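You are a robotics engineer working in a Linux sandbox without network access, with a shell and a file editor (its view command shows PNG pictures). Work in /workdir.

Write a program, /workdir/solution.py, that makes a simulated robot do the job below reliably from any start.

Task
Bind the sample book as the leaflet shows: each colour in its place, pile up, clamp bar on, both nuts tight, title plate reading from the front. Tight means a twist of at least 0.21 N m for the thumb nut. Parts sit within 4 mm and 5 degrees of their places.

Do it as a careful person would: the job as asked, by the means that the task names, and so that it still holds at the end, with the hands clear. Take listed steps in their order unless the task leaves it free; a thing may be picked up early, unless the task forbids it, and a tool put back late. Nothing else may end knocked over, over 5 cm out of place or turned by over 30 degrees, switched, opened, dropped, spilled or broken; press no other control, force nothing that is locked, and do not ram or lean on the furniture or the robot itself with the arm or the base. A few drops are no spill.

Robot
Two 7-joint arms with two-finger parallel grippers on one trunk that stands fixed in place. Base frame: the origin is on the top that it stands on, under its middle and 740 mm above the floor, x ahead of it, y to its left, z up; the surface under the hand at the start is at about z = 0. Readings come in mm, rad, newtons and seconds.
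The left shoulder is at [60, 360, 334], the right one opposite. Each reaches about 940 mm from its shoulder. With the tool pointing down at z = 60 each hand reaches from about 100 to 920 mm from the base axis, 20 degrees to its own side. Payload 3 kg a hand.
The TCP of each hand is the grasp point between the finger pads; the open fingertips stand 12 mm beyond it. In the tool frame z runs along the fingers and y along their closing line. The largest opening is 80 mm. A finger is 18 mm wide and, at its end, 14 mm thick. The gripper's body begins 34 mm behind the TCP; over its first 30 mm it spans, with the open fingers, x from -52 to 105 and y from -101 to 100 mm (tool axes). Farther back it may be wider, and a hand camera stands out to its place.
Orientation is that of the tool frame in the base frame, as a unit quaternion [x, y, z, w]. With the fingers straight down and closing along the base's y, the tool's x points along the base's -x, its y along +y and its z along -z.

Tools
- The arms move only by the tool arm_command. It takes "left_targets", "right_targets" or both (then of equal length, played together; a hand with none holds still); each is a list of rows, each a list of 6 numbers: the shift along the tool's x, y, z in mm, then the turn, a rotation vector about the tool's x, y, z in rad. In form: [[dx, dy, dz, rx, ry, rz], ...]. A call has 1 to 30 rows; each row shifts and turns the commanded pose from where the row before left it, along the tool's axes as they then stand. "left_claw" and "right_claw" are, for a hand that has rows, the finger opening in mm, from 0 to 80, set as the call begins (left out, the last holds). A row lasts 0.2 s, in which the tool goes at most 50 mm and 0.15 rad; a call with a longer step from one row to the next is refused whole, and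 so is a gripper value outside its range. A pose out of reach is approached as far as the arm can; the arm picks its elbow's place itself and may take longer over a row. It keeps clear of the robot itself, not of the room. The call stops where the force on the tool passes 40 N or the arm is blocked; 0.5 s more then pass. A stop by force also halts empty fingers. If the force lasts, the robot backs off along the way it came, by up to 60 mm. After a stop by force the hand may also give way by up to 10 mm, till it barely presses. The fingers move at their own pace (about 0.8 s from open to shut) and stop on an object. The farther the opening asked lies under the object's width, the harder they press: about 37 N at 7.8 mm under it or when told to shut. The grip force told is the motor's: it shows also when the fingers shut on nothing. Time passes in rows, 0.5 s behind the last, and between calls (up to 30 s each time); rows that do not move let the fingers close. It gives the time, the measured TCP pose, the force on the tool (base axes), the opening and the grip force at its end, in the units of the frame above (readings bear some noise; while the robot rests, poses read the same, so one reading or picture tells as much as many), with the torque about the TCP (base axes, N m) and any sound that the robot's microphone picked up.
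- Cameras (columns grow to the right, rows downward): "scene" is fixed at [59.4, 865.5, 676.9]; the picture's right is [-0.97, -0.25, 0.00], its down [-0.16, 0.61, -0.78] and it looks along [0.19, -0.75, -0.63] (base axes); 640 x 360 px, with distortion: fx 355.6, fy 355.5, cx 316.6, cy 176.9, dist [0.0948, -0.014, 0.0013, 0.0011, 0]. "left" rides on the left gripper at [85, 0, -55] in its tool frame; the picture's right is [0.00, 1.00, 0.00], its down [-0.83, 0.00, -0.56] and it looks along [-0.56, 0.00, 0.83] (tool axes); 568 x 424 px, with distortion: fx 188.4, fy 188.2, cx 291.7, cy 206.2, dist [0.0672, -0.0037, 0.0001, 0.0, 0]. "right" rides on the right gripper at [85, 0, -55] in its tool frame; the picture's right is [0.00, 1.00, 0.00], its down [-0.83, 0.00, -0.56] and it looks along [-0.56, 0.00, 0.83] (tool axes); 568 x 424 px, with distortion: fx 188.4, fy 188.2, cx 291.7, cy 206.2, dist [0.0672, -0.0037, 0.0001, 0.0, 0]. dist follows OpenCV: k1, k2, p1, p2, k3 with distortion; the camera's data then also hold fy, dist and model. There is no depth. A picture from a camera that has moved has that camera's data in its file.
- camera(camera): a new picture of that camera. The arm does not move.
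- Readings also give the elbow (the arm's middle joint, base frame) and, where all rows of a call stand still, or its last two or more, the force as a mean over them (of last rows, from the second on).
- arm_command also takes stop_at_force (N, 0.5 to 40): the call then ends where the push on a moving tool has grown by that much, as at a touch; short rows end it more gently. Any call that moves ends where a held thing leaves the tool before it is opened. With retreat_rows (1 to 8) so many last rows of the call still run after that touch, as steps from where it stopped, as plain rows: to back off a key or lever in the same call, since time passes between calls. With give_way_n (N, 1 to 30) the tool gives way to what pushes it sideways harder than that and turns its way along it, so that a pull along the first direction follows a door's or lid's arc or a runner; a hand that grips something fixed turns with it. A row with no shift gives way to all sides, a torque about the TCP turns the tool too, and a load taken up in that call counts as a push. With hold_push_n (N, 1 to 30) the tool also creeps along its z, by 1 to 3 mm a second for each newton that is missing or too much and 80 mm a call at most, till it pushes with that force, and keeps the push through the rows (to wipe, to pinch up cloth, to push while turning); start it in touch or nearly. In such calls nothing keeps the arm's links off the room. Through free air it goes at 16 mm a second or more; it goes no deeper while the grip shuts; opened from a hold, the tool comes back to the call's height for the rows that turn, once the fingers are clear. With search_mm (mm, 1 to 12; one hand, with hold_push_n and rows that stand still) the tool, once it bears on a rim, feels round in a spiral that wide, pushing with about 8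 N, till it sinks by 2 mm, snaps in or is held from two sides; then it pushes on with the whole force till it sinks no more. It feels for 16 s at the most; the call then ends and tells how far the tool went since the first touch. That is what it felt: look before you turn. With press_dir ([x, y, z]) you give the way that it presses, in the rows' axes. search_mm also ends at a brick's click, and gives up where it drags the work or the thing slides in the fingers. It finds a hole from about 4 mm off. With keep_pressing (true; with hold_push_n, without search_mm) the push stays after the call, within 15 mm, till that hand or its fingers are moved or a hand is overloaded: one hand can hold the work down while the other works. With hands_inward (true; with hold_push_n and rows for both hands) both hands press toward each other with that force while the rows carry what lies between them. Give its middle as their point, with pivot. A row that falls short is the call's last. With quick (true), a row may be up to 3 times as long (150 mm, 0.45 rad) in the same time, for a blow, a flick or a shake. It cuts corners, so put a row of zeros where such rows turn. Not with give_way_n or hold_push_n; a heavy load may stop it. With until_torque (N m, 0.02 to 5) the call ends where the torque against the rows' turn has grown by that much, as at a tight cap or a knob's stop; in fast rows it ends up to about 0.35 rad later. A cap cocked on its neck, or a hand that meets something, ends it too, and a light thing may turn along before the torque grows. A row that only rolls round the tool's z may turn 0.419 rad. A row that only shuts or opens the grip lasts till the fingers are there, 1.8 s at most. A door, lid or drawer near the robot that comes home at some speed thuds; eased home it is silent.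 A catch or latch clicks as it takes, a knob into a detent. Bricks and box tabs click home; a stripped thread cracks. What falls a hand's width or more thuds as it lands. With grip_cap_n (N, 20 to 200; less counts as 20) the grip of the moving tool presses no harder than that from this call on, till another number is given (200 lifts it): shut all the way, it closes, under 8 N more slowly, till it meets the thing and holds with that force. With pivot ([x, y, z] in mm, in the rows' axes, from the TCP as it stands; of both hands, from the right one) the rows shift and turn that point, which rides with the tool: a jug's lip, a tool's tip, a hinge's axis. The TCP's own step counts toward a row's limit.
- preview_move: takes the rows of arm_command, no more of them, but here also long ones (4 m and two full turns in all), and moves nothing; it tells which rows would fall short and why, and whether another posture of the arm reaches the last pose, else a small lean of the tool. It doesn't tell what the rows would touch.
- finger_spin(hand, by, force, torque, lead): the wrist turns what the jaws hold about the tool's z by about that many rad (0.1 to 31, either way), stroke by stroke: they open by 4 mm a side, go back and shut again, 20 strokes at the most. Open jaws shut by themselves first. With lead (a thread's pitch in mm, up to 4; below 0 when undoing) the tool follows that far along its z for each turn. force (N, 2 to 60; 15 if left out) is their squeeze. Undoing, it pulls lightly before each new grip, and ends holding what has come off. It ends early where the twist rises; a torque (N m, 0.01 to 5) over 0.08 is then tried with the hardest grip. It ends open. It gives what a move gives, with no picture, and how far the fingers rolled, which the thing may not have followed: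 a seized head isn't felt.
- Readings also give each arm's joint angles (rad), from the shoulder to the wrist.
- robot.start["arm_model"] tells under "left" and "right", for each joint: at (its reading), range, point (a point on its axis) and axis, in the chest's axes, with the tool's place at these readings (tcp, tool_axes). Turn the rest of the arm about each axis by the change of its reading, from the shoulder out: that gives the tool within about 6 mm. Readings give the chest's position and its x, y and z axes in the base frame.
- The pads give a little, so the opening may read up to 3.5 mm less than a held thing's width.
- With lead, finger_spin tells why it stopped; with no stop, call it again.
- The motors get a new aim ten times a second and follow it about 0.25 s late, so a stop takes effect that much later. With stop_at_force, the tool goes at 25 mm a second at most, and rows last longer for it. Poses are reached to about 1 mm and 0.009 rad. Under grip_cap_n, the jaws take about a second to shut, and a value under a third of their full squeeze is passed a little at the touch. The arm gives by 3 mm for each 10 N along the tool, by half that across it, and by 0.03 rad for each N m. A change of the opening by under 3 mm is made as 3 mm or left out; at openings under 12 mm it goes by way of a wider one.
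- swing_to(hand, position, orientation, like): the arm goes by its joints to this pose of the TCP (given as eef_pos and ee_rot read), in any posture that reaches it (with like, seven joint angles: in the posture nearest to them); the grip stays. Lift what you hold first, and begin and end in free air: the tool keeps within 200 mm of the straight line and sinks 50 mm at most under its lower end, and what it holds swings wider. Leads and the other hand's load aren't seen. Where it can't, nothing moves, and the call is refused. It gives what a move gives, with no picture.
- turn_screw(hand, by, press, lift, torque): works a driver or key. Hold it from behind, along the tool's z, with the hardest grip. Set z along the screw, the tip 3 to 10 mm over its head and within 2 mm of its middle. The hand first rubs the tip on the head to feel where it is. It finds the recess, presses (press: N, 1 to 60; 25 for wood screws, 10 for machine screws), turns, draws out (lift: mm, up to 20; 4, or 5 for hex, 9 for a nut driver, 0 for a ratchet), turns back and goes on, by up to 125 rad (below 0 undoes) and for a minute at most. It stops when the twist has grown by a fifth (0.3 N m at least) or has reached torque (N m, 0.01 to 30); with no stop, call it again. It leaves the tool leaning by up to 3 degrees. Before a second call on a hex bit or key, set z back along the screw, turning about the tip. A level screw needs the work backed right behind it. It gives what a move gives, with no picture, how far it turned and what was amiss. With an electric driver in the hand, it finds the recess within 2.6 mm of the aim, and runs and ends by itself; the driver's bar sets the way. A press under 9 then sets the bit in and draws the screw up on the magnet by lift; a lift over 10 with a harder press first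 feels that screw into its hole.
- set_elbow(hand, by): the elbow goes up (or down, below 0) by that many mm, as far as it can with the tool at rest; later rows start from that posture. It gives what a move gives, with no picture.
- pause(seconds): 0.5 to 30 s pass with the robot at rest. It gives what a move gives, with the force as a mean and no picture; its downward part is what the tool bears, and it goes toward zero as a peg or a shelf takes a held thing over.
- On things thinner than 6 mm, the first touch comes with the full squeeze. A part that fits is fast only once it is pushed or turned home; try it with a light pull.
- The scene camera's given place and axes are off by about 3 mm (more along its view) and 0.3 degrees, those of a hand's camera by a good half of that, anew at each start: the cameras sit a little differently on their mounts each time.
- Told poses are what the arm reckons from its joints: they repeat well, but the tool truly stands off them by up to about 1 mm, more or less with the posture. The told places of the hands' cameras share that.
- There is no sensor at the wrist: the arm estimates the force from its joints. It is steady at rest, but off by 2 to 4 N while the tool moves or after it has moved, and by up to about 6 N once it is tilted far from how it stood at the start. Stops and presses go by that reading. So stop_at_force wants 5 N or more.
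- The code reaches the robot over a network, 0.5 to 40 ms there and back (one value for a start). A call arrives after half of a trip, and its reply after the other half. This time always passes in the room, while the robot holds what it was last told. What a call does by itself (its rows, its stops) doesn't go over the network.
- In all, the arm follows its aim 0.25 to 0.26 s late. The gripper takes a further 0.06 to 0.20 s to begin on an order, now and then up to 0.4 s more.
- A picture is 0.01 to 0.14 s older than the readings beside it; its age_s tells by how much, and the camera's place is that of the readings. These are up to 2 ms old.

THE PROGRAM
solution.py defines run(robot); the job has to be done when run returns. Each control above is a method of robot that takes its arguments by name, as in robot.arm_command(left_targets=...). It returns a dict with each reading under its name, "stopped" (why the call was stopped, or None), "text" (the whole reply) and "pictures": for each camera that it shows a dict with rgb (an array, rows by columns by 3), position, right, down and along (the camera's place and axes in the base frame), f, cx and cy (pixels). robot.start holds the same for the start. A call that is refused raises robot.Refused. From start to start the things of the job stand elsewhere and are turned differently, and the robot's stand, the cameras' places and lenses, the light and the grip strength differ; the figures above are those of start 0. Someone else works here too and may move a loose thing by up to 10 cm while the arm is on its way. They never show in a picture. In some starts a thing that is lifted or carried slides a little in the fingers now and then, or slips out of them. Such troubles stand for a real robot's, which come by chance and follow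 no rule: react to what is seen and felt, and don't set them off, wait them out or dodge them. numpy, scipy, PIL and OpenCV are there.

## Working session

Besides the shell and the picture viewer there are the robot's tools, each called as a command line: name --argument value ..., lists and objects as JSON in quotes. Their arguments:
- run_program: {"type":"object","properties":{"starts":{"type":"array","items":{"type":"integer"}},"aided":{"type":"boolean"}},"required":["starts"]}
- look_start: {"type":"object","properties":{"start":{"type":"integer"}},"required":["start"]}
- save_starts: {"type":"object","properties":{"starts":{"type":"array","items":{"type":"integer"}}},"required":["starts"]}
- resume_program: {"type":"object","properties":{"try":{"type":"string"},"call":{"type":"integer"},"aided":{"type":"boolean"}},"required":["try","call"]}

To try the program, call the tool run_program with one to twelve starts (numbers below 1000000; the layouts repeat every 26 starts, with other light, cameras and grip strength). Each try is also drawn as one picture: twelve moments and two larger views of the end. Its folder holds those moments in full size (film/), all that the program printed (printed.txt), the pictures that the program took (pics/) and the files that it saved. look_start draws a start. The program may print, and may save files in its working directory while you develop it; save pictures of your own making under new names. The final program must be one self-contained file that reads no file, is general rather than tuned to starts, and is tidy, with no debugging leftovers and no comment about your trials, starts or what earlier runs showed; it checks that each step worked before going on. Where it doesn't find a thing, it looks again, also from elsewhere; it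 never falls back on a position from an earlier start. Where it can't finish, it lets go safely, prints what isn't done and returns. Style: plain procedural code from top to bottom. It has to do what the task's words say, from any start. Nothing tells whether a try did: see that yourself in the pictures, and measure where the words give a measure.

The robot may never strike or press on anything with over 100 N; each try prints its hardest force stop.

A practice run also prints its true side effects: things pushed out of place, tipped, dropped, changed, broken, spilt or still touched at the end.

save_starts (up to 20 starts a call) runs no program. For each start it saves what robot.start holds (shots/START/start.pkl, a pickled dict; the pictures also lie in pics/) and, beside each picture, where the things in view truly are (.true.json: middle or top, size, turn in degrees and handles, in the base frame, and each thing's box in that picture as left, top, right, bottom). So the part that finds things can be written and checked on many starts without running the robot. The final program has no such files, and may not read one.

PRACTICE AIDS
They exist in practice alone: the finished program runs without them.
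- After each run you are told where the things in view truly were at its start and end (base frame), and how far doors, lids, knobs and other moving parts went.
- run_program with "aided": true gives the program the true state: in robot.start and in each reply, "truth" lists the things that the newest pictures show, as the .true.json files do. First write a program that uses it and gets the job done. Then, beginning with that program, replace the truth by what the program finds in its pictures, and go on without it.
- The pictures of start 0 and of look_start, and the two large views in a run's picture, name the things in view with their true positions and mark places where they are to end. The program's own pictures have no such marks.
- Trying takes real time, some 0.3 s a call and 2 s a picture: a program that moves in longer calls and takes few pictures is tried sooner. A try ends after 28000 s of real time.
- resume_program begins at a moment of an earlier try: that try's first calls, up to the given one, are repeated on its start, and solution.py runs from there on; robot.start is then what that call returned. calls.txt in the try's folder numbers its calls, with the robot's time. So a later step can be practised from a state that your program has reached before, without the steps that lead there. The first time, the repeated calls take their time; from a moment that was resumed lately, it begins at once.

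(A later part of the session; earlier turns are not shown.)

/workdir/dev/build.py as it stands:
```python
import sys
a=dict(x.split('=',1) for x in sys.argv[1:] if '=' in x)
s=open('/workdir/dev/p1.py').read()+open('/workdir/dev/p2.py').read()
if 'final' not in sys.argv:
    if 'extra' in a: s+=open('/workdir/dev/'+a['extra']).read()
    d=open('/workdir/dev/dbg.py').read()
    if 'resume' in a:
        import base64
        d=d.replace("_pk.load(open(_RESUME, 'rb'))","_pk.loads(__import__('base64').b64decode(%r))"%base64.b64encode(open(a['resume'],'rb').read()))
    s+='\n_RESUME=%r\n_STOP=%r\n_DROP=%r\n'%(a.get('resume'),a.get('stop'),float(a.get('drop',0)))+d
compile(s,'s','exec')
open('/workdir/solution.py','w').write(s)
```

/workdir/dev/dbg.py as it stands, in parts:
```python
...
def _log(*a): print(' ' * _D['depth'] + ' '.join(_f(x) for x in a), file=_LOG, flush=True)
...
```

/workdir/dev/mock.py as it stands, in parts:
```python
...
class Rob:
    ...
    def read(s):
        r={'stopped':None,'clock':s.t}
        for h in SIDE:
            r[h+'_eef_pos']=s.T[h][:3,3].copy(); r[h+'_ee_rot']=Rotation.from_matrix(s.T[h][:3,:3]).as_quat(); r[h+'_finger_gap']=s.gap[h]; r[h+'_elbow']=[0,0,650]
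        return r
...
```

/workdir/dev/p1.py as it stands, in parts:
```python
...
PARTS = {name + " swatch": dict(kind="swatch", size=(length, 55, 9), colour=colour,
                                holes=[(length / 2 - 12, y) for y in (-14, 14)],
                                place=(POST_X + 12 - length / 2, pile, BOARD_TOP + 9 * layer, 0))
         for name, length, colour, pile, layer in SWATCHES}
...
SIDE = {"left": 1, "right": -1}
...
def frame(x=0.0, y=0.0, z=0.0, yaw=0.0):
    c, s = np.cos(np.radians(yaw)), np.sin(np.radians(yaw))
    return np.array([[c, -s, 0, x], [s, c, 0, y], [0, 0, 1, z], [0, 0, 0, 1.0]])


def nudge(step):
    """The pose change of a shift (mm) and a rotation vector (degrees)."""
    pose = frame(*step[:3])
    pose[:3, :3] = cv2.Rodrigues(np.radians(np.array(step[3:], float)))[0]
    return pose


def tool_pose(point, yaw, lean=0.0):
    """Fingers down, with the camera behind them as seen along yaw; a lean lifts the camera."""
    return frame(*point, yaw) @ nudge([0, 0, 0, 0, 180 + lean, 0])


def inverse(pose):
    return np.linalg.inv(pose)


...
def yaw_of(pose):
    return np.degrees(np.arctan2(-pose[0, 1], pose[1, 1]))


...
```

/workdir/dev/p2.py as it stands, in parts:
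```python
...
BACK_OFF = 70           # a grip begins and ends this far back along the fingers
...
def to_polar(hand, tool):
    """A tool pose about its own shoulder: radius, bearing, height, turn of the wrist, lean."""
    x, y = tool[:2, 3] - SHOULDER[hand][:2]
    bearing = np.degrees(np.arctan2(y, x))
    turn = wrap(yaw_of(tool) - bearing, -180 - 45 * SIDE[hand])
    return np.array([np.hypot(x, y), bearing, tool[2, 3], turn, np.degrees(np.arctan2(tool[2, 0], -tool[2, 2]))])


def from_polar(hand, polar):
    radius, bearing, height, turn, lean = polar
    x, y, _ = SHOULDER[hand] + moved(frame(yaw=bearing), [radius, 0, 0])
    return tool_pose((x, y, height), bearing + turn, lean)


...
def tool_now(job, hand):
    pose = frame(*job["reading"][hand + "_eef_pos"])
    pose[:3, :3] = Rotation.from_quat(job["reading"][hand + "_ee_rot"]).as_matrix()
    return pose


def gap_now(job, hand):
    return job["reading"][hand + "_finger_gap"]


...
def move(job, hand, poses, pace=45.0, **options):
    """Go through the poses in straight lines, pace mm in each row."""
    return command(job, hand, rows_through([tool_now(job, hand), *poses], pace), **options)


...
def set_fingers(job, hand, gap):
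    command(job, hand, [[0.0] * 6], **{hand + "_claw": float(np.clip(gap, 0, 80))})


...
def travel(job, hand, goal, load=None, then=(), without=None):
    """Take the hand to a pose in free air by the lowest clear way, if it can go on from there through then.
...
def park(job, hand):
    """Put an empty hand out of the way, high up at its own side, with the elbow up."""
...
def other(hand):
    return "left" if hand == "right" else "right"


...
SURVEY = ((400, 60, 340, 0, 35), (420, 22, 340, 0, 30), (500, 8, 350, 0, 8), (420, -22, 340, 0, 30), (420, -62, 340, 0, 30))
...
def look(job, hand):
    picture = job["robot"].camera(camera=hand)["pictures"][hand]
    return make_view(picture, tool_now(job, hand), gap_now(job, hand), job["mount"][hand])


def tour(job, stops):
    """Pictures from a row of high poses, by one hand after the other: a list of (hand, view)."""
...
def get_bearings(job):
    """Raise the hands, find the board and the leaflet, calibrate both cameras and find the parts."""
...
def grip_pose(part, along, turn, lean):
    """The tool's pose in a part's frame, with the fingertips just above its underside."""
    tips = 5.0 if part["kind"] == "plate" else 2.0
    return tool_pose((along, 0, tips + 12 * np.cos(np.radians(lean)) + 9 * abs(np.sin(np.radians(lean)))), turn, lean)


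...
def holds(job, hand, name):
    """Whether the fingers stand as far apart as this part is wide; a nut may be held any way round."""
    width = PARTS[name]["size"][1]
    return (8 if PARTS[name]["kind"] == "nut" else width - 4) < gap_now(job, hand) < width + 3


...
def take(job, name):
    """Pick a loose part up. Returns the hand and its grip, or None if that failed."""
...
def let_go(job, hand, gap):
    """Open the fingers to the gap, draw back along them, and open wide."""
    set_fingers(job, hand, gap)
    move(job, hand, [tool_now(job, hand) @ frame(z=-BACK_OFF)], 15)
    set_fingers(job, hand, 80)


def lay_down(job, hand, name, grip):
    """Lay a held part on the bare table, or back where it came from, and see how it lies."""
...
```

View /workdir/dev/a.png

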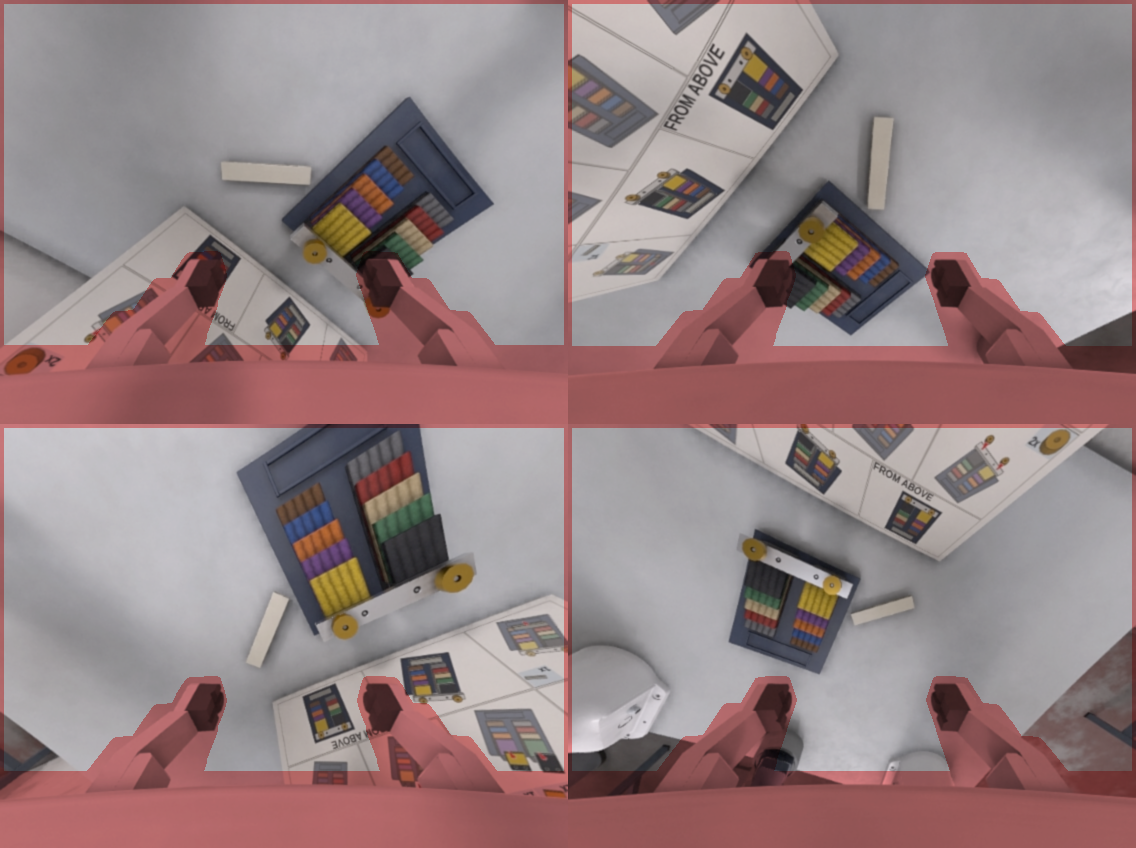

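```bash
cd /workdir/dev; cat > x6.py <<'E'

def hand_over(job, hand, name, grip):
    """Pass a held part to the other hand, which takes it from the opposite face. Returns that hand's grip, or None."""
    part, taker = PARTS[name], other(hand)
    length, width, height = part["size"]
    turn = 180 * round(yaw_of(grip) / 180)
    pose = tool_pose((400, 0, 320), -90 * SIDE[hand], 90) @ inverse(tool_pose((0, 0, height / 2), turn))
    along = grip[0, 3] - 28 * np.sign(grip[0, 3] + 1e-6)
    over = nudge([0, 0, height, 180, 0, 0])
    new_grip = tool_pose((along, 0, height / 2 + 4), turn)
    tool = pose @ over @ new_grip
    _log('HO', pose @ grip, tool)
    if not travel(job, hand, pose @ grip, (part, inverse(grip)), without=name):
        return None
    _log('joints', np.round(job['reading'][hand + '_joint angles'], 2), job['reading'][hand + '_elbow'])
    if not travel(job, taker, tool @ frame(z=-BACK_OFF), then=[tool], without=name):
        return None
    _log('joints', np.round(job['reading'][taker + '_joint angles'], 2), job['reading'][taker + '_elbow'])
    look(job, taker); job['robot'].r.camera(camera='scene')
    ok = move(job, taker, [tool], 5, stop_at_force=8)
    _log('in', ok, tool_now(job, taker), job['reading']['text'][-300:])
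    set_fingers(job, taker, 0)
    _log('gap', gap_now(job, taker), job['reading'][taker + '_wrist_force'], job['reading'][hand + '_wrist_force'])
    look(job, taker); job['robot'].r.camera(camera='scene')
    if not holds(job, taker, name):
        let_go(job, taker, 80); return None
    let_go(job, hand, 80)
    park(job, hand)
    _log('joints', np.round(job['reading'][hand + '_joint angles'], 2), job['reading'][hand + '_elbow'])
    return new_grip


def run(robot):
    job = dict(robot=robot, reading=robot.start, mount={hand: np.eye(4) for hand in SIDE}, tint={},
               board=None, leaflet=None, table=None, loose={}, placed={}, faults=[], tried=[], turned=0, deadline=1e9)
    get_bearings(job)
    global look_for
    look_for = lambda job, name: False
    for name in ("title plate", "brown swatch", "yellow swatch", "black swatch"):
        job['tried'] = []
        hand, grip = take(job, name) or (None, None)
        if not hand: continue
        g = hand_over(job, hand, name, grip)
        if g is None:
            park(job, other(hand)); lay_down(job, hand, name, grip); continue
        hand = other(hand)
        lay_down(job, hand, name, g)
        _log('joints', np.round(job['reading'][hand + '_joint angles'], 2), job['reading'][hand + '_elbow'])
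        p = to_polar(hand, tool_now(job, hand))
        for turn in (0, -90):
            if travel(job, hand, from_polar(hand, (p[0], p[1], 190, turn * SIDE[hand], 15))): look(job, hand)
    tour(job, SURVEY)
E
cd ..; python3 dev/build.py extra=x6.py
```

```text
(no output)
```

run_program --starts '[104,113]' --aided true

```text
start 104: the program ran to its end; ended at 303 s after 211 calls; force stops 0; side effects: none; picture: runs/035_start104/film.png
truly, at the start (base frame, mm): grey swatch middle [432.0, -229.0, 5.0], turned 3.0 degrees; brown swatch middle [429.0, 148.0, 5.0], turned -90.0 degrees; red swatch middle [397.0, 499.0, 5.0], turned -98.0 degrees; blue swatch middle [340.0, -309.0, 5.0], turned -175.0 degrees; beige swatch middle [554.0, -339.0, 5.0], turned -152.0 degrees; orange swatch middle [467.0, 328.0, 5.0], turned -89.0 degrees; green swatch middle [148.0, -101.0, 5.0], turned -80.0 degrees; purple swatch middle [109.0, 46.0, 5.0], turned -36.0 degrees; black swatch middle [440.0, 241.0, 5.0], turned -71.0 degrees; yellow swatch middle [221.0, -203.0, 5.0], turned -34.0 degrees; clamp bar middle [348.0, 398.0, 5.0], turned -6.0 degrees; title plate middle [365.0, -505.0, 7.0], turned 125.0 degrees; thumb nut middle [304.0, 232.0, 8.0], turned 94.0 degrees; thumb nut middle [225.0, -293.0, 8.0], turned 59.0 degrees; leaflet middle [629.0, -15.0, 133.0], turned -90.0 degrees; sample board middle [340.0, -15.0, 39.0], turned -90.0 degrees
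truly, at the end (base frame, mm): grey swatch middle [432.0, -229.0, 5.0], turned 3.0 degrees; brown swatch middle [598.0, 330.0, 5.0], turned 180.0 degrees; red swatch middle [397.0, 499.0, 5.0], turned -98.0 degrees; blue swatch middle [340.0, -309.0, 5.0], turned -175.0 degrees; beige swatch middle [554.0, -339.0, 5.0], turned -152.0 degrees; orange swatch middle [467.0, 328.0, 5.0], turned -89.0 degrees; green swatch middle [148.0, -101.0, 5.0], turned -80.0 degrees; purple swatch middle [109.0, 46.0, 5.0], turned -36.0 degrees; black swatch middle [447.0, 162.0, 5.0], turned -135.0 degrees; yellow swatch middle [266.0, -177.0, 5.0], turned 0.0 degrees; clamp bar middle [348.0, 398.0, 5.0], turned -6.0 degrees; title plate middle [253.0, 144.0, 7.0], turned 0.0 degrees; thumb nut middle [304.0, 232.0, 8.0], turned 94.0 degrees; thumb nut middle [225.0, -293.0, 8.0], turned 59.0 degrees; green packet middle [220.0, 798.0, 9.0], turned -93.0 degrees; sample board middle [340.0, -15.0, 39.0], turned -90.0 degrees
truly, parts that move: kit box inner wall turns from 90 (shut) to 0 (open) degrees: -0 at the start, -0 to -0 on the way, -0 at the end

start 113: the program ran to its end; ended at 263 s after 199 calls; force stops 0; side effects: none; picture: runs/035_start113/film.png
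truly, at the start (base frame, mm): grey swatch middle [430.0, -87.0, 5.0], turned -87.0 degrees; brown swatch middle [404.0, 248.0, 5.0], turned -100.0 degrees; red swatch middle [438.0, 342.0, 5.0], turned -85.0 degrees; blue swatch middle [424.0, -170.0, 5.0], turned -92.0 degrees; beige swatch middle [563.0, -321.0, 5.0], turned 5.0 degrees; orange swatch middle [469.0, 461.0, 5.0], turned -62.0 degrees; green swatch middle [179.0, -224.0, 5.0], turned 60.0 degrees; purple swatch middle [198.0, 341.0, 5.0], turned -23.0 degrees; black swatch middle [293.0, 477.0, 5.0], turned 117.0 degrees; yellow swatch middle [287.0, -125.0, 5.0], turned -177.0 degrees; clamp bar middle [274.0, 582.0, 5.0], turned 172.0 degrees; title plate middle [304.0, -346.0, 7.0], turned -68.0 degrees; thumb nut middle [276.0, 305.0, 8.0], turned -172.0 degrees; thumb nut middle [385.0, -235.0, 8.0], turned 0.0 degrees; leaflet middle [629.0, 85.0, 133.0], turned -90.0 degrees; sample board middle [340.0, 85.0, 39.0], turned -90.0 degrees
truly, at the end (base frame, mm): grey swatch middle [430.0, -87.0, 5.0], turned -87.0 degrees; brown swatch middle [587.0, 438.0, 5.0], turned 179.0 degrees; red swatch middle [438.0, 342.0, 5.0], turned -85.0 degrees; blue swatch middle [424.0, -170.0, 5.0], turned -92.0 degrees; beige swatch middle [563.0, -321.0, 5.0], turned 5.0 degrees; orange swatch middle [469.0, 461.0, 5.0], turned -62.0 degrees; green swatch middle [179.0, -224.0, 5.0], turned 60.0 degrees; purple swatch middle [198.0, 341.0, 5.0], turned -23.0 degrees; black swatch middle [448.0, 558.0, 5.0], turned -45.0 degrees; yellow swatch middle [288.0, -125.0, 5.0], turned -177.0 degrees; clamp bar middle [274.0, 582.0, 5.0], turned 172.0 degrees; title plate middle [173.0, -61.0, 7.0],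 turned -90.0 degrees; thumb nut middle [276.0, 305.0, 8.0], turned -172.0 degrees; thumb nut middle [385.0, -235.0, 8.0], turned 0.0 degrees; sample board middle [340.0, 85.0, 39.0], turned -90.0 degrees
```

```bash
cd /workdir; for s in 104 113; do awk '/loose/{f=1} f' runs/035_start$s/log.txt | cut -c1-230; done; ls runs/035_start104/pics | tr '\n' ' '
```

```text
 loose 14 missing () [339.7 -14.7 -0.0 y-0.3 t0.1] [530.1 -15.5 0.0 y0.0 t0.0]
>take title plate #63
 reach_for title plate False -> (right,[0.0 0.0 17.0 y180.0 t-0.0],44,None)
 pic 69 right [363.9 -506.4 86.7 y-54.9 t0.2]
 see title plate True [364.8 -504.8 0.0 y125.0 t0.0] truth (365.00,-505.00,7.00) 125.00 0
take -> (right,[0.0 -0.5 17.3 y180.0 t0.0])
HO [399.5 10.8 320.0 y89.7 t90.0] [400.0 -4.0 292.0 y-90.0 t90.0]
joints [ 0.7  0.8  0.7  1.3 -1.   2.7 -0.4] (248.90,-145.90,492.80)
preview: left hand would fall short: row 8, 9, 10, 11, 12, 13, 14, 15, 16 (row 8: the arm would meet the other arm; short by 40.0 mm and 0.14 rad; no clear posture reaches the las
preview: left hand would fall short: row 8, 9, 10, 11, 12, 13, 14, 15, 16 (row 8: the arm would meet the other arm; short by 40.0 mm and 0.14 rad; no clear posture reaches the las
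preview: left hand would fall short: row 8, 9, 10, 11, 12, 13, 14, 15, 16 (row 8: the arm would meet the other arm; short by 41.0 mm and 0.157 rad; no clear posture reaches the la
travel FAILED left [400.0 -74.0 292.0 y-90.0 t90.0]
>lay_down right title plate [0.0 -0.5 17.3 y180.0 t0.0] #82
 pic 90 right [253.3 144.1 87.3 y179.9 t0.2]
 see title plate True [252.5 144.0 0.0 y-0.2 t0.0] truth (253.00,144.00,7.00) 0.00 0
lay_down -> None
>take brown swatch #90
 !! #94 t143 (249.30,-712.60,338.30)  chest axes: [[1.0, 0.0, 0.0], [0.0, 1.0, 0.0], [0.0, 0.0, 1.0]]
 reach_for brown swatch False -> (left,[-34.5 0.0 14.0 y-0.0 t-0.0],67,None)
 pic 97 left [393.6 148.1 84.0 y-0.9 t0.1]
 see brown swatch True [429.7 147.8 0.0 y-0.7 t0.0] truth (429.00,148.00,5.00) -90.00 0
 touch (395.30,147.90,21.30)
 pic 107 left [395.8 148.4 90.9 y-0.7 t0.2]
 see brown swatch True [424.9 119.0 0.0 y0.9 t0.0] truth (425.00,119.00,5.00) -89.00 0
 reach_for brown swatch False -> (left,[51.8 0.0 14.0 y-0.0 t-0.0],67,None)
 pic 110 left [476.7 119.4 84.0 y1.0 t-0.1]
 see brown swatch True [423.5 119.3 0.0 y1.2 t0.0] truth (425.00,119.00,5.00) -89.00 0
take -> (left,[52.2 -0.1 13.5 y0.2 t-0.0])
HO [399.9 -9.0 267.8 y-90.3 t90.0] [400.0 4.0 295.8 y90.0 t90.0]
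joints [ 0.8  0.9  0.5  1.4 -0.9  2.6 -0.4] (241.20,132.90,482.90)
preview: right hand would fall short: row 8, 9, 10, 11, 12, 13, 14, 15, 16 (row 8: the arm would meet the other arm; short by 9.0 mm and 0.035 rad; no clear posture reaches the la
preview: right hand would fall short: row 8, 9, 10, 11, 12, 13, 14, 15, 16 (row 8: the arm would meet the other arm; short by 9.0 mm and 0.035 rad; no clear posture reaches the la
preview: right hand would fall short: row 9, 10, 11, 12, 13, 14, 15, 16 (row 9: the arm would meet the other arm; short by 61.0 mm and 0.227 rad; no clear posture reaches the last
travel FAILED right [400.0 74.0 295.8 y90.0 t90.0]
>lay_down left brown swatch [52.2 -0.1 13.5 y0.2 t-0.0] #124
 pic 132 left [597.9 279.2 83.8 y-90.5 t0.3]
 see brown swatch True [598.1 331.6 0.0 y-90.7 t0.0] truth (598.00,330.00,5.00) 180.00 0
lay_down -> None
>take yellow swatch #132
 reach_for yellow swatch False -> (left,[0.0 0.0 14.0 y180.0 t-0.0],75,None)
 pic 135 left [219.2 -204.1 84.0 y-123.4 t0.2]
 see yellow swatch True [220.2 -202.5 0.0 y55.6 t0.0] truth (221.00,-203.00,5.00) -34.00 0
take -> (left,[0.7 -0.3 13.9 y179.9 t0.2])
HO [400.3 -9.4 320.7 y-89.9 t89.8] [400.0 4.0 292.7 y90.0 t90.0]
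joints [ 1.   0.7  0.2  1.4 -0.8  2.5 -0.6] (204.00,128.00,513.10)
preview: right hand would fall short: row 8, 9, 10, 11, 12, 13, 14, 15, 16 (row 8: the arm would meet the other arm; short by 37.0 mm and 0.14 rad; no clear posture reaches the la
preview: right hand would fall short: row 8, 9, 10, 11, 12, 13, 14, 15, 16 (row 8: the arm would meet the other arm; short by 37.0 mm and 0.14 rad; no clear posture reaches the la
preview: right hand would fall short: row 8, 9, 10, 11, 12, 13, 14, 15, 16 (row 8: the arm would meet the other arm; short by 38.0 mm and 0.14 rad; no clear posture reaches the la
travel FAILED right [400.0 74.0 292.7 y90.0 t90.0]
>lay_down left yellow swatch [0.7 -0.3 13.9 y179.9 t0.2] #149
 pic 157 left [267.1 -176.3 84.1 y-90.0 t0.4]
 see yellow swatch True [266.0 -176.2 0.0 y89.7 t0.0] truth (266.00,-177.00,5.00) 0.00 0
lay_down -> None
>take black swatch #157
 reach_for black swatch False -> (left,[0.0 0.0 14.0 y-0.0 t-0.0],75,None)
 pic 160 left [438.8 242.2 84.4 y18.6 t-0.1]
 see black swatch True [440.0 241.4 0.0 y18.5 t0.0] truth (440.00,241.00,5.00) -71.00 0
take -> (left,[0.2 -0.3 13.9 y-0.0 t0.2])
HO [399.7 -9.4 319.8 y-90.1 t89.8] [400.0 4.0 347.8 y90.0 t90.0]
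joints [ 0.8  0.8  0.4  1.4 -0.9  2.6 -0.5] (221.90,137.10,508.90)
preview: right hand would fall short: row 8, 9, 10, 11, 12, 13, 14, 15, 16 (row 8: the arm would meet the other arm; short by 35.0 mm and 0.14 rad; no clear posture reaches the la
preview: right hand would fall short: row 8, 9, 10, 11, 12, 13, 14, 15, 16 (row 8: the arm would meet the other arm; short by 35.0 mm and 0.14 rad; no clear posture reaches the la
preview: right hand would fall short: row 8, 9, 10, 11, 12, 13, 14, 15, 16 (row 8: the arm would meet the other arm; short by 35.0 mm and 0.14 rad; no clear posture reaches the la
travel FAILED right [400.0 74.0 347.8 y90.0 t90.0]
>lay_down left black swatch [0.2 -0.3 13.9 y-0.0 t0.2] #171
 pic 179 left [447.7 161.9 83.7 y-44.9 t0.0]
 see black swatch True [447.3 162.6 0.0 y-45.5 t0.0] truth (447.00,162.00,5.00) -135.00 0
lay_down -> None
pic 182 left [261.0 705.6 340.8 y59.9 t34.8]
pic 185 left [450.3 517.0 340.7 y22.1 t29.9]
pic 188 left [554.0 429.9 350.1 y8.1 t8.1]
pic 191 left [448.8 203.4 340.4 y-22.3 t30.0]
pic 194 left [257.5 -10.7 339.8 y-61.8 t30.3]
pic 199 right [259.8 -706.9 340.5 y-59.8 t34.9]
pic 202 right [450.1 -517.7 340.2 y-22.0 t30.1]
pic 205 right [555.3 -429.6 350.2 y-8.4 t7.9]
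pic 208 right [449.2 -204.0 341.2 y22.1 t29.7]
pic 211 right [256.8 11.0 340.6 y62.1 t30.1]
cpu 51.69
 loose 14 missing () [339.9 86.3 0.0 y-0.1 t0.1] [536.2 81.5 0.0 y0.0 t0.0]
>take title plate #63
 preview: left hand would fall short: row 20 (row 20: the arm would meet the other arm; short by 11.0 mm and 0.017 rad; another posture of the arm reaches the last pose)
 preview: left hand would fall short: row 20 (row 20: the arm would meet the other arm; short by 22.0 mm and 0.035 rad; another posture of the arm reaches the last pose)
 preview: left hand would fall short: row 20 (row 20: the arm would meet the other arm; short by 22.0 mm and 0.035 rad; another posture of the arm reaches the last pose)
 preview: left hand would fall short: row 15 (row 15: the arm would meet the other arm; short by 11.0 mm and 0.017 rad; another posture of the arm reaches the last pose)
 preview: left hand would fall short: row 15 (row 15: the arm would meet the other arm; short by 11.0 mm and 0.017 rad; another posture of the arm reaches the last pose)
 preview: left hand would fall short: row 14 (row 14: the arm would meet the other arm; short by 23.0 mm and 0.0 rad; another posture of the arm reaches the last pose)
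 preview: left hand would fall short: row 19 (row 19: the arm would meet the other arm; short by 12.0 mm and 0.0 rad; another posture of the arm reaches the last pose)
 preview: left hand would fall short: row 13 (row 13: the arm would meet the other arm; short by 19.0 mm and 0.07 rad; another posture of the arm reaches the last pose)
 preview: left hand would fall short: row 13 (row 13: the arm would meet the other arm; short by 27.0 mm and 0.087 rad; another posture of the arm reaches the last pose)
 preview: left hand would fall short: row 13 (row 13: the arm would meet the other arm; short by 27.0 mm and 0.087 rad; another posture of the arm reaches the last pose)
 preview: left hand would fall short: row 22 (row 22: the arm would meet the other arm; short by 11.0 mm and 0.0 rad; another posture of the arm reaches the last pose)
 reach_for title plate False -> (left,[0.0 0.0 17.0 y-0.0 t-0.0],44,None)
 pic 77 left [304.9 -343.7 87.5 y-68.4 t0.1]
 see title plate True [304.7 -345.4 0.0 y-68.2 t0.0] truth (304.00,-346.00,7.00) -68.00 0
take -> (left,[0.4 0.1 17.1 y-0.3 t-0.0])
HO [400.1 -10.6 319.6 y-89.7 t90.0] [400.0 4.0 347.6 y90.0 t90.0]
joints [ 0.7  0.8  0.5  1.3 -0.9  2.6 -0.4] (236.00,140.90,500.00)
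preview: right hand would fall short: row 8, 9, 10, 11, 12, 13, 14, 15, 16 (row 8: the arm would meet the other arm; short by 40.0 mm and 0.14 rad; no clear posture reaches the la
preview: right hand would fall short: row 8, 9, 10, 11, 12, 13, 14, 15, 16 (row 8: the arm would meet the other arm; short by 40.0 mm and 0.14 rad; no clear posture reaches the la
preview: right hand would fall short: row 8, 9, 10, 11, 12, 13, 14, 15, 16 (row 8: the arm would meet the other arm; short by 40.0 mm and 0.14 rad; no clear posture reaches the la
travel FAILED right [400.0 74.0 347.6 y90.0 t90.0]
>lay_down left title plate [0.4 0.1 17.1 y-0.3 t-0.0] #91
 pic 99 left [173.0 -60.1 86.5 y-89.4 t0.0]
 see title plate True [172.7 -60.8 0.0 y-89.9 t0.0] truth (173.00,-61.00,7.00) -90.00 0
lay_down -> None
>take brown swatch #99
 reach_for brown swatch False -> (left,[0.0 0.0 14.0 y-0.0 t-0.0],75,None)
 pic 102 left [404.1 249.6 83.8 y-10.4 t0.2]
 see brown swatch True [401.3 249.2 0.0 y-10.5 t0.0] truth (404.00,248.00,5.00) -100.00 0
take -> (left,[-0.3 -0.6 14.8 y-0.4 t0.1])
HO [399.4 -10.3 320.3 y-90.2 t89.9] [400.0 4.0 292.3 y90.0 t90.0]
joints [ 0.7  0.8  0.6  1.3 -1.   2.7 -0.4] (248.20,145.90,494.00)
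preview: right hand would fall short: row 8, 9, 10, 11, 12, 13, 14, 15, 16 (row 8: the arm would meet the other arm; short by 43.0 mm and 0.157 rad; no clear posture reaches the l
preview: right hand would fall short: row 8, 9, 10, 11, 12, 13, 14, 15, 16 (row 8: the arm would meet the other arm; short by 43.0 mm and 0.157 rad; no clear posture reaches the l
preview: right hand would fall short: row 8, 9, 10, 11, 12, 13, 14, 15, 16 (row 8: the arm would meet the other arm; short by 44.0 mm and 0.157 rad; no clear posture reaches the l
travel FAILED right [400.0 74.0 292.3 y90.0 t90.0]
>lay_down left brown swatch [-0.3 -0.6 14.8 y-0.4 t0.1] #116
 pic 124 left [592.2 444.2 82.7 y-89.8 t0.3]
 see brown swatch True [587.6 438.3 0.0 y-90.7 t0.0] truth (587.00,438.00,5.00) 179.00 0
lay_down -> None
>take yellow swatch #124
 reach_for yellow swatch False -> (right,[0.0 0.0 14.0 y180.0 t-0.0],75,None)
 pic 129 right [284.8 -123.4 84.5 y93.3 t-0.0]
 see yellow swatch True [287.0 -124.2 0.0 y-86.9 t0.0] truth (287.00,-125.00,5.00) -177.00 0
 !! #136 t187 (287.50,-124.20,69.50) row 5 (right hand): the held thing left the tool 
take -> None
>take black swatch #139
 reach_for black swatch False -> (left,[0.0 0.0 15.1 y180.0 t8.0],75,None)
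 pic 144 left [301.2 481.7 84.2 y27.3 t8.1]
 see black swatch True [292.6 477.5 0.0 y-152.6 t0.0] truth (293.00,477.00,5.00) 117.00 0
take -> (left,[0.1 0.2 14.3 y179.5 t7.8])
HO [399.8 -9.8 320.1 y-89.6 t82.2] [400.0 4.0 292.1 y90.0 t90.0]
joints [ 0.6  1.   0.8  1.2 -1.2  2.9 -0.4] (272.90,144.10,456.20)
preview: right hand would fall short: row 8, 9, 10, 11, 12, 13, 14, 15, 16 (row 8: the arm would meet the other arm; short by 41.0 mm and 0.157 rad; no clear posture reaches the l
preview: right hand would fall short: row 8, 9, 10, 11, 12, 13, 14, 15, 16 (row 8: the arm would meet the other arm; short by 41.0 mm and 0.157 rad; no clear posture reaches the l
preview: right hand would fall short: row 8, 9, 10, 11, 12, 13, 14, 15, 16 (row 8: the arm would meet the other arm; short by 20.0 mm and 0.07 rad; no clear posture reaches the la
travel FAILED right [400.0 74.0 292.1 y90.0 t90.0]
>lay_down left black swatch [0.1 0.2 14.3 y179.5 t7.8] #158
 pic 166 left [440.9 550.3 83.1 y-134.5 t7.6]
 see black swatch True [447.8 557.9 0.0 y45.3 t0.0] truth (448.00,558.00,5.00) -45.00 0
lay_down -> None
pic 169 left [259.0 706.5 338.4 y59.7 t34.7]
pic 172 left [450.5 518.0 341.6 y22.4 t30.2]
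pic 175 left [554.4 429.4 350.4 y7.7 t8.0]
pic 178 left [449.6 202.9 338.8 y-21.8 t29.8]
pic 181 left [257.4 -10.5 340.2 y-62.1 t30.3]
!! #184 t253 (248.40,-713.70,338.70)  chest axes: [[1.0, 0.0, 0.0], [0.0, 1.0, 0.0], [0.0, 0.0, 1.0]]
pic 187 right [259.9 -706.6 340.6 y-59.9 t35.0]
pic 190 right [450.7 -517.7 339.3 y-22.0 t30.3]
pic 193 right [554.8 -429.3 350.2 y-8.1 t7.5]
pic 196 right [449.0 -203.6 340.5 y22.0 t30.5]
pic 199 right [258.0 12.2 340.0 y61.9 t29.6]
cpu 37.26
000_left.json 000_left.png 000_right.json 000_right.png 000_scene.json 000_scene.png 015_left.json 015_left.png 019_left.json 019_left.png 022_left.json 022_left.png 025_left.json 025_left.png 029_left.json 029_left.png 035_right.json 035_right.png 038_right.json 038_right.png 042_right.json 042_right.png 045_right.json 045_right.png 048_right.json 048_right.png 052_right.json 052_right.png 056_right.json 056_right.png 059_right.json 059_right.png 067_left.json 067_left.png 070_left.json 070_left.png 074_left.json 074_left.png 082_right.json 082_right.png 107_right.json 107_right.png 116_left.json 116_left.png 128_left.json 128_left.png 131_left.json 131_left.png 156_left.json 156_left.png 160_left.json 160_left.png 184_left.json 184_left.png 188_left.json 188_left.png 209_left.json 209_left.png 213_left.json 213_left.png 216_left.json 216_left.png 219_left.json 219_left.png 222_left.json 222_left.png 225_left.json 225_left.png 231_right.json 231_right.png 234_right.json 234_right.png 237_right.json 237_right.png 240_right.json 240_right.png 243_right.json 243_right.png 
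```

```bash
cd /workdir/dev; sed -i 's/-90 \* SIDE\[hand\], 90)/-90 * SIDE[hand], -90)/' x6.py; cd ..; python3 dev/build.py extra=x6.py
```

```text
(no output)
```

run_program --starts '[104,109]' --aided true

```text
start 104: the program ran to its end; ended at 426 s after 673 calls; force stops 8, the hardest at 62 N; side effects: none; picture: runs/036_start104/film.png
truly, at the start (base frame, mm): grey swatch middle [432.0, -229.0, 5.0], turned 3.0 degrees; brown swatch middle [429.0, 148.0, 5.0], turned -90.0 degrees; red swatch middle [397.0, 499.0, 5.0], turned -98.0 degrees; blue swatch middle [340.0, -309.0, 5.0], turned -175.0 degrees; beige swatch middle [554.0, -339.0, 5.0], turned -152.0 degrees; orange swatch middle [467.0, 328.0, 5.0], turned -89.0 degrees; green swatch middle [148.0, -101.0, 5.0], turned -80.0 degrees; purple swatch middle [109.0, 46.0, 5.0], turned -36.0 degrees; black swatch middle [440.0, 241.0, 5.0], turned -71.0 degrees; yellow swatch middle [221.0, -203.0, 5.0], turned -34.0 degrees; clamp bar middle [348.0, 398.0, 5.0], turned -6.0 degrees; title plate middle [365.0, -505.0, 7.0], turned 125.0 degrees; thumb nut middle [304.0, 232.0, 8.0], turned 94.0 degrees; thumb nut middle [225.0, -293.0, 8.0], turned 59.0 degrees; leaflet middle [629.0, -15.0, 133.0], turned -90.0 degrees; sample board middle [340.0, -15.0, 39.0], turned -90.0 degrees
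truly, at the end (base frame, mm): 
truly, parts that move: kit box inner wall turns from 90 (shut) to 0 (open) degrees: -0 at the start, -0 to -0 on the way, -0 at the end

start 109: the program ran to its end; ended at 356 s after 413 calls; force stops 6, the hardest at 40 N; side effects: none; picture: runs/036_start109/film.png
truly, at the start (base frame, mm): grey swatch middle [381.0, -119.0, 5.0], turned -81.0 degrees; brown swatch middle [403.0, 205.0, 5.0], turned -95.0 degrees; red swatch middle [459.0, 302.0, 5.0], turned -86.0 degrees; blue swatch middle [339.0, -225.0, 5.0], turned -75.0 degrees; beige swatch middle [592.0, -254.0, 5.0], turned -107.0 degrees; orange swatch middle [375.0, 419.0, 5.0], turned -127.0 degrees; green swatch middle [214.0, -120.0, 5.0], turned -93.0 degrees; purple swatch middle [257.0, 375.0, 5.0], turned -166.0 degrees; black swatch middle [132.0, 184.0, 5.0], turned -158.0 degrees; yellow swatch middle [134.0, 14.0, 5.0], turned -46.0 degrees; clamp bar middle [380.0, 560.0, 5.0], turned -10.0 degrees; title plate middle [262.0, -374.0, 7.0], turned 179.0 degrees; thumb nut middle [337.0, 281.0, 8.0], turned 83.0 degrees; thumb nut middle [213.0, -283.0, 8.0], turned -163.0 degrees; leaflet middle [626.0, 33.0, 133.0], turned -90.0 degrees; sample board middle [340.0, 35.0, 39.0], turned -90.0 degrees
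truly, at the end (base frame, mm): grey swatch middle [381.0, -119.0, 5.0], turned -81.0 degrees; brown swatch middle [426.0, -342.0, 5.0], turned 135.0 degrees; red swatch middle [459.0, 302.0, 5.0], turned -86.0 degrees; blue swatch middle [339.0, -225.0, 5.0], turned -75.0 degrees; beige swatch middle [592.0, -254.0, 5.0], turned -107.0 degrees; orange swatch middle [375.0, 419.0, 5.0], turned -127.0 degrees; green swatch middle [214.0, -120.0, 5.0], turned -93.0 degrees; purple swatch middle [257.0, 375.0, 5.0], turned -166.0 degrees; black swatch middle [209.0, 197.0, 5.0], turned 179.0 degrees; yellow swatch middle [155.0, -8.0, 5.0], turned -21.0 degrees; clamp bar middle [380.0, 560.0, 5.0], turned -10.0 degrees; title plate middle [563.0, 387.0, 7.0], turned -180.0 degrees; thumb nut middle [337.0, 281.0, 8.0], turned 83.0 degrees; thumb nut middle [213.0, -283.0, 8.0], turned -163.0 degrees; sample board middle [340.0, 35.0, 39.0], turned -90.0 degrees; leaflet middle [626.0, 33.0, 133.0], turned -90.0 degrees
```

```bash
cd /workdir; for s in 104 109; do awk '/loose/{f=1} f' runs/036_start$s/log.txt | cut -c1-260 | awk '!/preview/ || n++<6' | head -75; done; ls runs/036_start104/pics | grep scene.png | tr '\n' ' '
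```

```text
 loose 14 missing () [339.7 -14.7 -0.0 y-0.2 t0.1] [530.4 -15.6 0.0 y0.0 t0.0]
>take title plate #63
 reach_for title plate False -> (right,[0.0 0.0 17.0 y180.0 t-0.0],44,None)
 pic 69 right [364.1 -505.1 86.5 y-55.2 t-0.1]
 see title plate True [364.5 -505.1 0.0 y124.9 t0.0] truth (365.00,-505.00,7.00) 125.00 0
take -> (right,[0.3 -0.7 16.7 y179.9 t-0.1])
HO [399.3 -10.2 319.7 y90.1 t89.9] [400.0 4.0 347.7 y-90.0 t90.0]
joints [-1.   1.5  1.4  2.3 -2.5 -0.3  0.8] (309.90,-570.00,338.10)
joints [ 1.8 -1.6 -1.6  2.9 -0.2  0.1 -1.4] (197.00,656.00,327.00)
pic 83 left [397.5 73.2 347.2 y-90.1 t89.9]
in True [400.3 5.1 347.3 y-90.0 t-90.0] : 23.1
right_grip_force: 43.3
right_joint angles: [-0.951, 1.51, 1.375, 2.325, -2.485, -0.271, 0.81]
right_elbow: [309.9, -570.9, 337.1]
left joints allow a turn about the tool's z of: [3.142, -4.712]
chest position: [-0.2, -0.0, 334.0]
chest axes: [[1.0, 0.0, 0.0], [0.0, 1.0, 0.0], [0.0, 0.0, 1.0]]
gap 23.10 (-5.60,2.20,-3.60) (3.70,-0.90,3.90)
pic 86 left [399.6 5.3 347.1 y-90.0 t-90.0]
preview: right hand would fall short: row 8, 9, 10, 11, 12, 13 (row 8: joint 1, 7 at its end (1 is at the shoulder); short by 61.0 mm and 0.262 rad; another posture of the arm rea
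preview: right hand would fall short: row 8, 9, 10, 11, 12, 13 (row 8: joint 1, 7 at its end (1 is at the shoulder); short by 61.0 mm and 0.262 rad; another posture of the arm rea
preview: right hand would fall short: row 8, 9, 10, 11, 12, 13 (row 8: joint 1, 7 at its end (1 is at the shoulder); short by 61.0 mm and 0.262 rad; another posture of the arm rea
preview: right hand would fall short: row 7, 8, 9, 10, 11, 12, 13 (row 7: joint 1, 7 at its end (1 is at the shoulder); short by 7.0 mm and 0.035 rad; another posture of the arm r
preview: right hand would fall short: row 7, 8, 9, 10, 11, 12, 13 (row 7: joint 1, 7 at its end (1 is at the shoulder); short by 7.0 mm and 0.035 rad; another posture of the arm r
preview: right hand would fall short: row 7, 8, 9, 10, 11, 12, 13 (row 7: joint 1, 7 at its end (1 is at the shoulder); short by 5.0 mm and 0.035 rad; another posture of the arm r
travel FAILED right [247.8 -713.2 340.0 y-62.0 t-0.0]
travel FAILED right [247.8 -713.2 340.0 y-62.0 t-0.0]
joints [-1.3  1.3  1.4  2.4 -2.6 -0.6  1. ] (229.10,-634.10,390.00)
>lay_down left title plate [-27.7 0.0 10.5 y180.0 t-0.0] #104
 pic 112 left [600.0 303.7 84.8 y-89.8 t-0.0]
 see title plate True [600.5 331.5 0.0 y-90.2 t0.0]
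lay_down -> None
joints [ 2.3 -0.7 -2.2  2.2 -0.9  0.7 -0.9] (267.10,497.90,546.00)
pic 115 left [600.1 303.0 190.4 y-5.9 t15.1]
pic 118 left [599.8 304.1 189.8 y-95.9 t15.0]
>take brown swatch #118
 travel FAILED right [247.8 -713.2 340.0 y-62.0 t-0.0]
 reach_for brown swatch False -> (left,[-34.5 0.0 14.0 y-0.0 t-0.0],67,None)
 pic 129 left [393.4 149.5 84.8 y-0.9 t-0.2]
 see brown swatch True [429.9 147.8 0.0 y-0.7 t0.0]
take -> (left,[-34.6 -0.1 13.4 y-0.3 t0.3])
HO [399.9 8.9 285.4 y-90.0 t-89.7] [400.0 -4.0 313.4 y90.0 t90.0]
joints [ 2.2 -1.6 -1.8  2.3 -2.6 -0.3  0.8] (310.00,569.10,310.90)
joints [-1.1  1.4  1.4  2.4 -2.6 -0.4  0.9] (272.00,-607.10,358.80)
pic 143 right [399.7 -73.7 313.5 y89.7 t-89.9]
in True [401.0 -3.7 313.6 y90.1 t-89.9]  79.9
right_grip_force: 0.1
right_joint angles: [-0.93, 1.517, 1.347, 2.321, -2.419, -0.264, 0.721]
right_elbow: [313.9, -566.0, 332.9]
right joints allow a turn about the tool's z of: [2.094, -4.712]
chest position: [-0.2, -0.0, 334.0]
chest axes: [[1.0, 0.0, 0.0], [0.0, 1.0, 0.0], [0.0, 0.0, 1.0]]
gap 55.10 (2.10,-1.40,3.60) (-2.00,2.20,-6.20)
pic 146 right [401.2 -3.8 313.6 y90.1 t-89.9]
travel FAILED left [247.8 713.2 340.0 y62.0 t-0.0]
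travel FAILED left [247.8 713.2 340.0 y62.0 t-0.0]
joints [ 1.9 -1.4 -1.9  2.4 -2.6 -0.6  0.8] (236.00,632.20,375.90)
>lay_down right brown swatch [-6.6 0.0 8.5 y-0.0 t-0.0] #164
 travel FAILED right [206.3 161.6 78.5 y-179.9 t-0.0]
 pic 189 right [192.6 161.1 82.7 y0.1 t-0.1]
 see brown swatch True [88.2 20.7 3.3 y53.7 t1.8]
lay_down -> None
joints [ 0.2  0.8  1.1  2.2 -1.   0.8  2. ] (292.00,-228.00,523.10)
pic 198 right [193.7 161.1 189.5 y75.7 t15.0]
pic 207 right [192.5 161.8 189.8 y165.5 t15.1]
>take yellow swatch #207
 !! #209 t232 (277.90,150.40,190.40) row 5 (right hand): the force on the tool passed its limit at 62 N (the readings are from after the stop) (hand on the other arm) 
 travel FAILED right [247.8 -713.2 340.0 y-62.0 t-0.0]
 !! #212 t234 (276.20,153.20,249.20) row 2 (left hand): the force on the tool passed its limit at 40 N (the readings are from after the stop) (hand on the other arm) 
 travel FAILED right [247.8 -713.2 340.0 y-62.0 t-0.0]
 travel FAILED left [219.1 -203.1 84.0 y-123.9 t-0.0]
 !! #228 t236 (289.00,141.80,255.90) row 3 (left hand): the force on the tool passed its limit at 44 N (the readings are from after the stop) (hand on the other arm) 
 travel FAILED right [247.8 -713.2 340.0 y-62.0 t-0.0]
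 !! #233 t246 (248.90,-713.00,339.80)  stops so far: 3, the hardest at 62 N
 travel FAILED left [222.6 -197.9 84.0 y-123.9 t-0.0]
 loose 14 missing () [339.1 34.1 -0.0 y-0.1 t0.1] [526.3 29.8 0.0 y0.0 t0.0]
>take title plate #63
 preview: left hand would fall short: row 15, 16 (row 15: the arm would meet the other arm; short by 11.0 mm and 0.017 rad; another posture of the arm reaches the last pose)
 preview: left hand would fall short: row 16, 17, 18 (row 16: the arm would meet the other arm; short by 67.0 mm and 0.07 rad; another posture of the arm reaches the last pose)
 preview: left hand would fall short: row 16, 17, 18 (row 16: the arm would meet the other arm; short by 67.0 mm and 0.07 rad; another posture of the arm reaches the last pose)
 preview: left hand would fall short: row 21, 22, 23 (row 21: the arm would meet the other arm; short by 52.0 mm and 0.052 rad; another posture of the arm reaches the last pose)
 preview: left hand would fall short: row 21, 22, 23, 24 (row 21: the arm would meet the other arm; short by 33.0 mm and 0.035 rad; another posture of the arm reaches the last pose
 preview: left hand would fall short: row 11, 12 (row 11: the arm would meet the other arm; short by 41.0 mm and 0.244 rad; another posture of the arm reaches the last pose)
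 travel FAILED left [285.9 -375.6 87.0 y-0.9 t-0.0]
 travel FAILED left [283.4 -375.6 87.5 y-0.9 t8.0]
 travel FAILED left [279.6 -375.5 86.5 y-0.9 t15.0]
 reach_for title plate False -> (right,[0.0 0.0 19.5 y180.0 t-22.0],36,None)
 pic 94 right [289.4 -376.9 84.0 y178.8 t-21.8]
 see title plate True [262.2 -374.1 0.0 y179.0 t0.0] truth (262.00,-374.00,7.00) 179.00 0
 travel FAILED left [262.2 -374.1 87.0 y179.0 t-0.0]
 travel FAILED left [262.2 -374.1 87.0 y179.0 t-0.0]
 travel FAILED left [249.9 -373.9 87.0 y179.0 t-0.0]
 travel FAILED left [274.4 -374.4 87.0 y179.0 t-0.0]
 travel FAILED left [271.9 -374.3 87.5 y179.0 t-8.0]
 reach_for title plate False -> (right,[0.0 0.0 19.6 y180.0 t23.0],36,None)
 pic 120 right [289.4 -374.7 82.9 y-1.3 t23.2]
 see title plate True [262.1 -374.6 0.0 y179.0 t0.0] truth (262.00,-374.00,7.00) 179.00 0
take -> (right,[0.2 -0.4 20.0 y179.7 t22.8])
HO [399.6 -13.5 319.8 y90.1 t-67.2] [400.0 4.0 347.8 y-90.0 t90.0]
joints [ 1.  -0.3 -0.4  2.6  1.6  0.8 -2.3] (78.10,-399.10,657.90)
joints [ 1.8 -1.5 -1.4  2.9  0.4  0.1 -1.8] (196.00,655.00,364.90)
pic 134 left [398.3 73.5 346.0 y-90.0 t-89.9]
in True [400.0 3.2 347.8 y-90.0 t-89.9] : 23.0
right_grip_force: 28.2
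right_joint angles: [1.049, -0.309, -0.443, 2.62, 1.606, 0.763, -2.258]
right_elbow: [78.1, -399.1, 657.9]
left joints allow a turn about the tool's z of: [3.142, -4.712]
chest position: [-0.0, -0.2, 333.9]
chest axes: [[1.0, 0.0, 0.0], [0.0, 1.0, 0.0], [0.0, 0.0, 1.0]]
gap 23.40 (4.20,-0.60,1.00) (0.60,-1.50,-1.70)
pic 137 left [399.7 3.3 347.8 y-89.9 t-89.9]
joints [-1.1 -0.4 -0.   2.5 -0.   1.1  0. ] (29.00,-304.10,654.00)
>lay_down left title plate [-27.8 0.0 10.5 y180.0 t-0.0] #142
 pic 150 left [591.6 387.2 82.4 y-0.1 t-0.1]
 see title plate True [565.6 386.6 0.0 y0.2 t0.0] truth (563.00,387.00,7.00) -180.00 180
lay_down -> None
joints [ 2.2 -0.6 -2.3  2.2 -0.8  0.6  0.5] (242.10,507.00,562.00)
pic 153 left [591.8 387.0 190.3 y3.0 t14.7]
pic 156 left [591.3 387.8 189.9 y-87.0 t14.8]
>take brown swatch #156
 reach_for brown swatch False -> (left,[0.0 0.0 14.0 y-0.0 t-0.0],75,None)
 pic 159 left [401.4 204.5 83.0 y-5.0 t-0.2]
 see brown swatch True [402.4 203.7 0.0 y-5.0 t0.0] truth (403.00,205.00,5.00) -95.00 0
take -> (left,[-0.4 0.1 14.1 y-0.1 t0.5])
HO [400.1 9.6 319.6 y-90.0 t-89.5] [400.0 -4.0 347.6 y90.0 t90.0]
joints [ 2.2 -1.5 -1.8  2.3 -2.4 -0.3  0.8] (311.00,568.90,341.00)
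joints [ 1.8 -1.5 -1.4  2.8  0.6  0.1 -1.9] (195.00,-654.00,378.90)
pic 170 right [400.1 -73.7 347.0 y90.0 t-90.0]
in True [400.9 -4.2 346.9 y89.9 t-89.9] 9.7
right_grip_force: 0.1
right_joint angles: [2.058, -1.555, -1.415, 2.759, 0.534, -0.122, -1.958]
right_elbow: [280.2, -601.1, 352.1]
right joints allow a turn about the tool's z of: [4.712, -3.142]
chest position: [-0.0, -0.2, 333.9]
chest axes: [[1.0, 0.0, 0.0], [0.0, 1.0, 0.0], [0.0, 0.0, 1.0]]
gap 55.40 (-0.50,-2.10,-2.50) (1.80,-1.00,-0.40)
pic 173 right [400.7 -4.3 346.9 y89.8 t-89.9]
travel FAILED left [247.8 713.2 340.0 y62.0 t-0.0]
travel FAILED left [247.8 713.2 340.0 y62.0 t-0.0]
joints [ 1.9 -1.3 -1.8  2.4 -2.6 -0.6  0.9] (231.10,630.90,398.90)
>lay_down right brown swatch [27.6 0.0 8.5 y-0.0 t-0.0] #191
 !! #195 t221 (445.40,-321.80,12.50) row 8 (right hand): the force on the tool passed its limit at 40 N (the readings are from after the stop) 
 pic 199 right [444.7 -321.4 82.0 y45.0 t0.2]
 see brown swatch False  truth (426.00,-342.00,5.00) 135.00 180
lay_down -> None
joints [ 1.4  0.4 -1.2  2.7  0.9  0.4 -1.3] (154.20,-217.00,612.20)
pic 202 right [445.4 -321.3 190.7 y5.8 t15.0]
pic 205 right [444.6 -321.9 189.5 y95.6 t14.8]
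>take yellow swatch #205
 travel FAILED left [247.8 713.2 340.0 y62.0 t-0.0]
000_scene.png 100_scene.png 104_scene.png 167_scene.png 171_scene.png 512_scene.png 516_scene.png 569_scene.png 573_scene.png 
```

```bash
cd /workdir; grep -c "travel FAILED .*247.8" runs/03[014]_*/log.txt | grep -v ":0"; cd dev; python3 - <<'E'
s=open('x6.py').read()
a=s.index("def hand_over"); b=s.index("def run(")
s=s[:a]+'''def hand_over(job, hand, name, grip):
    """Pass a held part to the other hand, which takes it from the opposite face. Returns that hand's grip, or None."""
    part, taker = PARTS[name], other(hand)
    height, turn = part["size"][2], 180 * round(yaw_of(grip) / 180)
    pose = tool_pose((380, 0, 300), -90 * SIDE[hand], -90) @ inverse(tool_pose((0, 0, height / 2), turn))
    new_grip = grip_pose(part, grip[0, 3] - np.copysign(28, grip[0, 3]), turn, 0)
    tools = {hand: pose @ grip, taker: pose @ nudge([0, 0, height, 180, 0, 0]) @ new_grip}
    ways = {each: [tool_pose((380, 290 * SIDE[each], 260), -90 * SIDE[each]), tool_pose((380, 160 * SIDE[each], 260), -90 * SIDE[each], -45),
                   tools[each] @ frame(z=-BACK_OFF), tools[each]] for each in SIDE}
    _log('HO', tools[hand], tools[taker])
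    if not (travel(job, hand, ways[hand][0], (part, inverse(grip)), ways[hand][1:], name) and travel(job, taker, ways[taker][0], then=ways[taker][1:])):
        return None
    met = move(job, hand, ways[hand][1:], 30) and move(job, taker, ways[taker][1:3], 30) and move(job, taker, ways[taker][3:], 5, stop_at_force=8)
    for h in SIDE: _log('joints', h, np.round(job['reading'][h + '_joint angles'], 2), job['reading'][h + '_elbow'])
    if met:
        set_fingers(job, taker, 0)
    job['robot'].r.camera(camera='scene')
    passed = holds(job, taker, name)
    _log('gap', met, gap_now(job, taker), job['reading'][taker + '_wrist_force'], job['reading'][hand + '_wrist_force'])
    empty = hand if passed else taker
    set_fingers(job, empty, 80)
    for each in (empty, other(empty)):
        move(job, each, ways[each][2::-1], 30)
        _log('joints', each, np.round(job['reading'][each + '_joint angles'], 2), job['reading'][each + '_elbow'])
    park(job, empty)
    return new_grip if passed else None


'''+s[b:]
open('x6.py','w').write(s)
E
cd ..; python3 dev/build.py extra=x6.py
```

```text
(no output)
```

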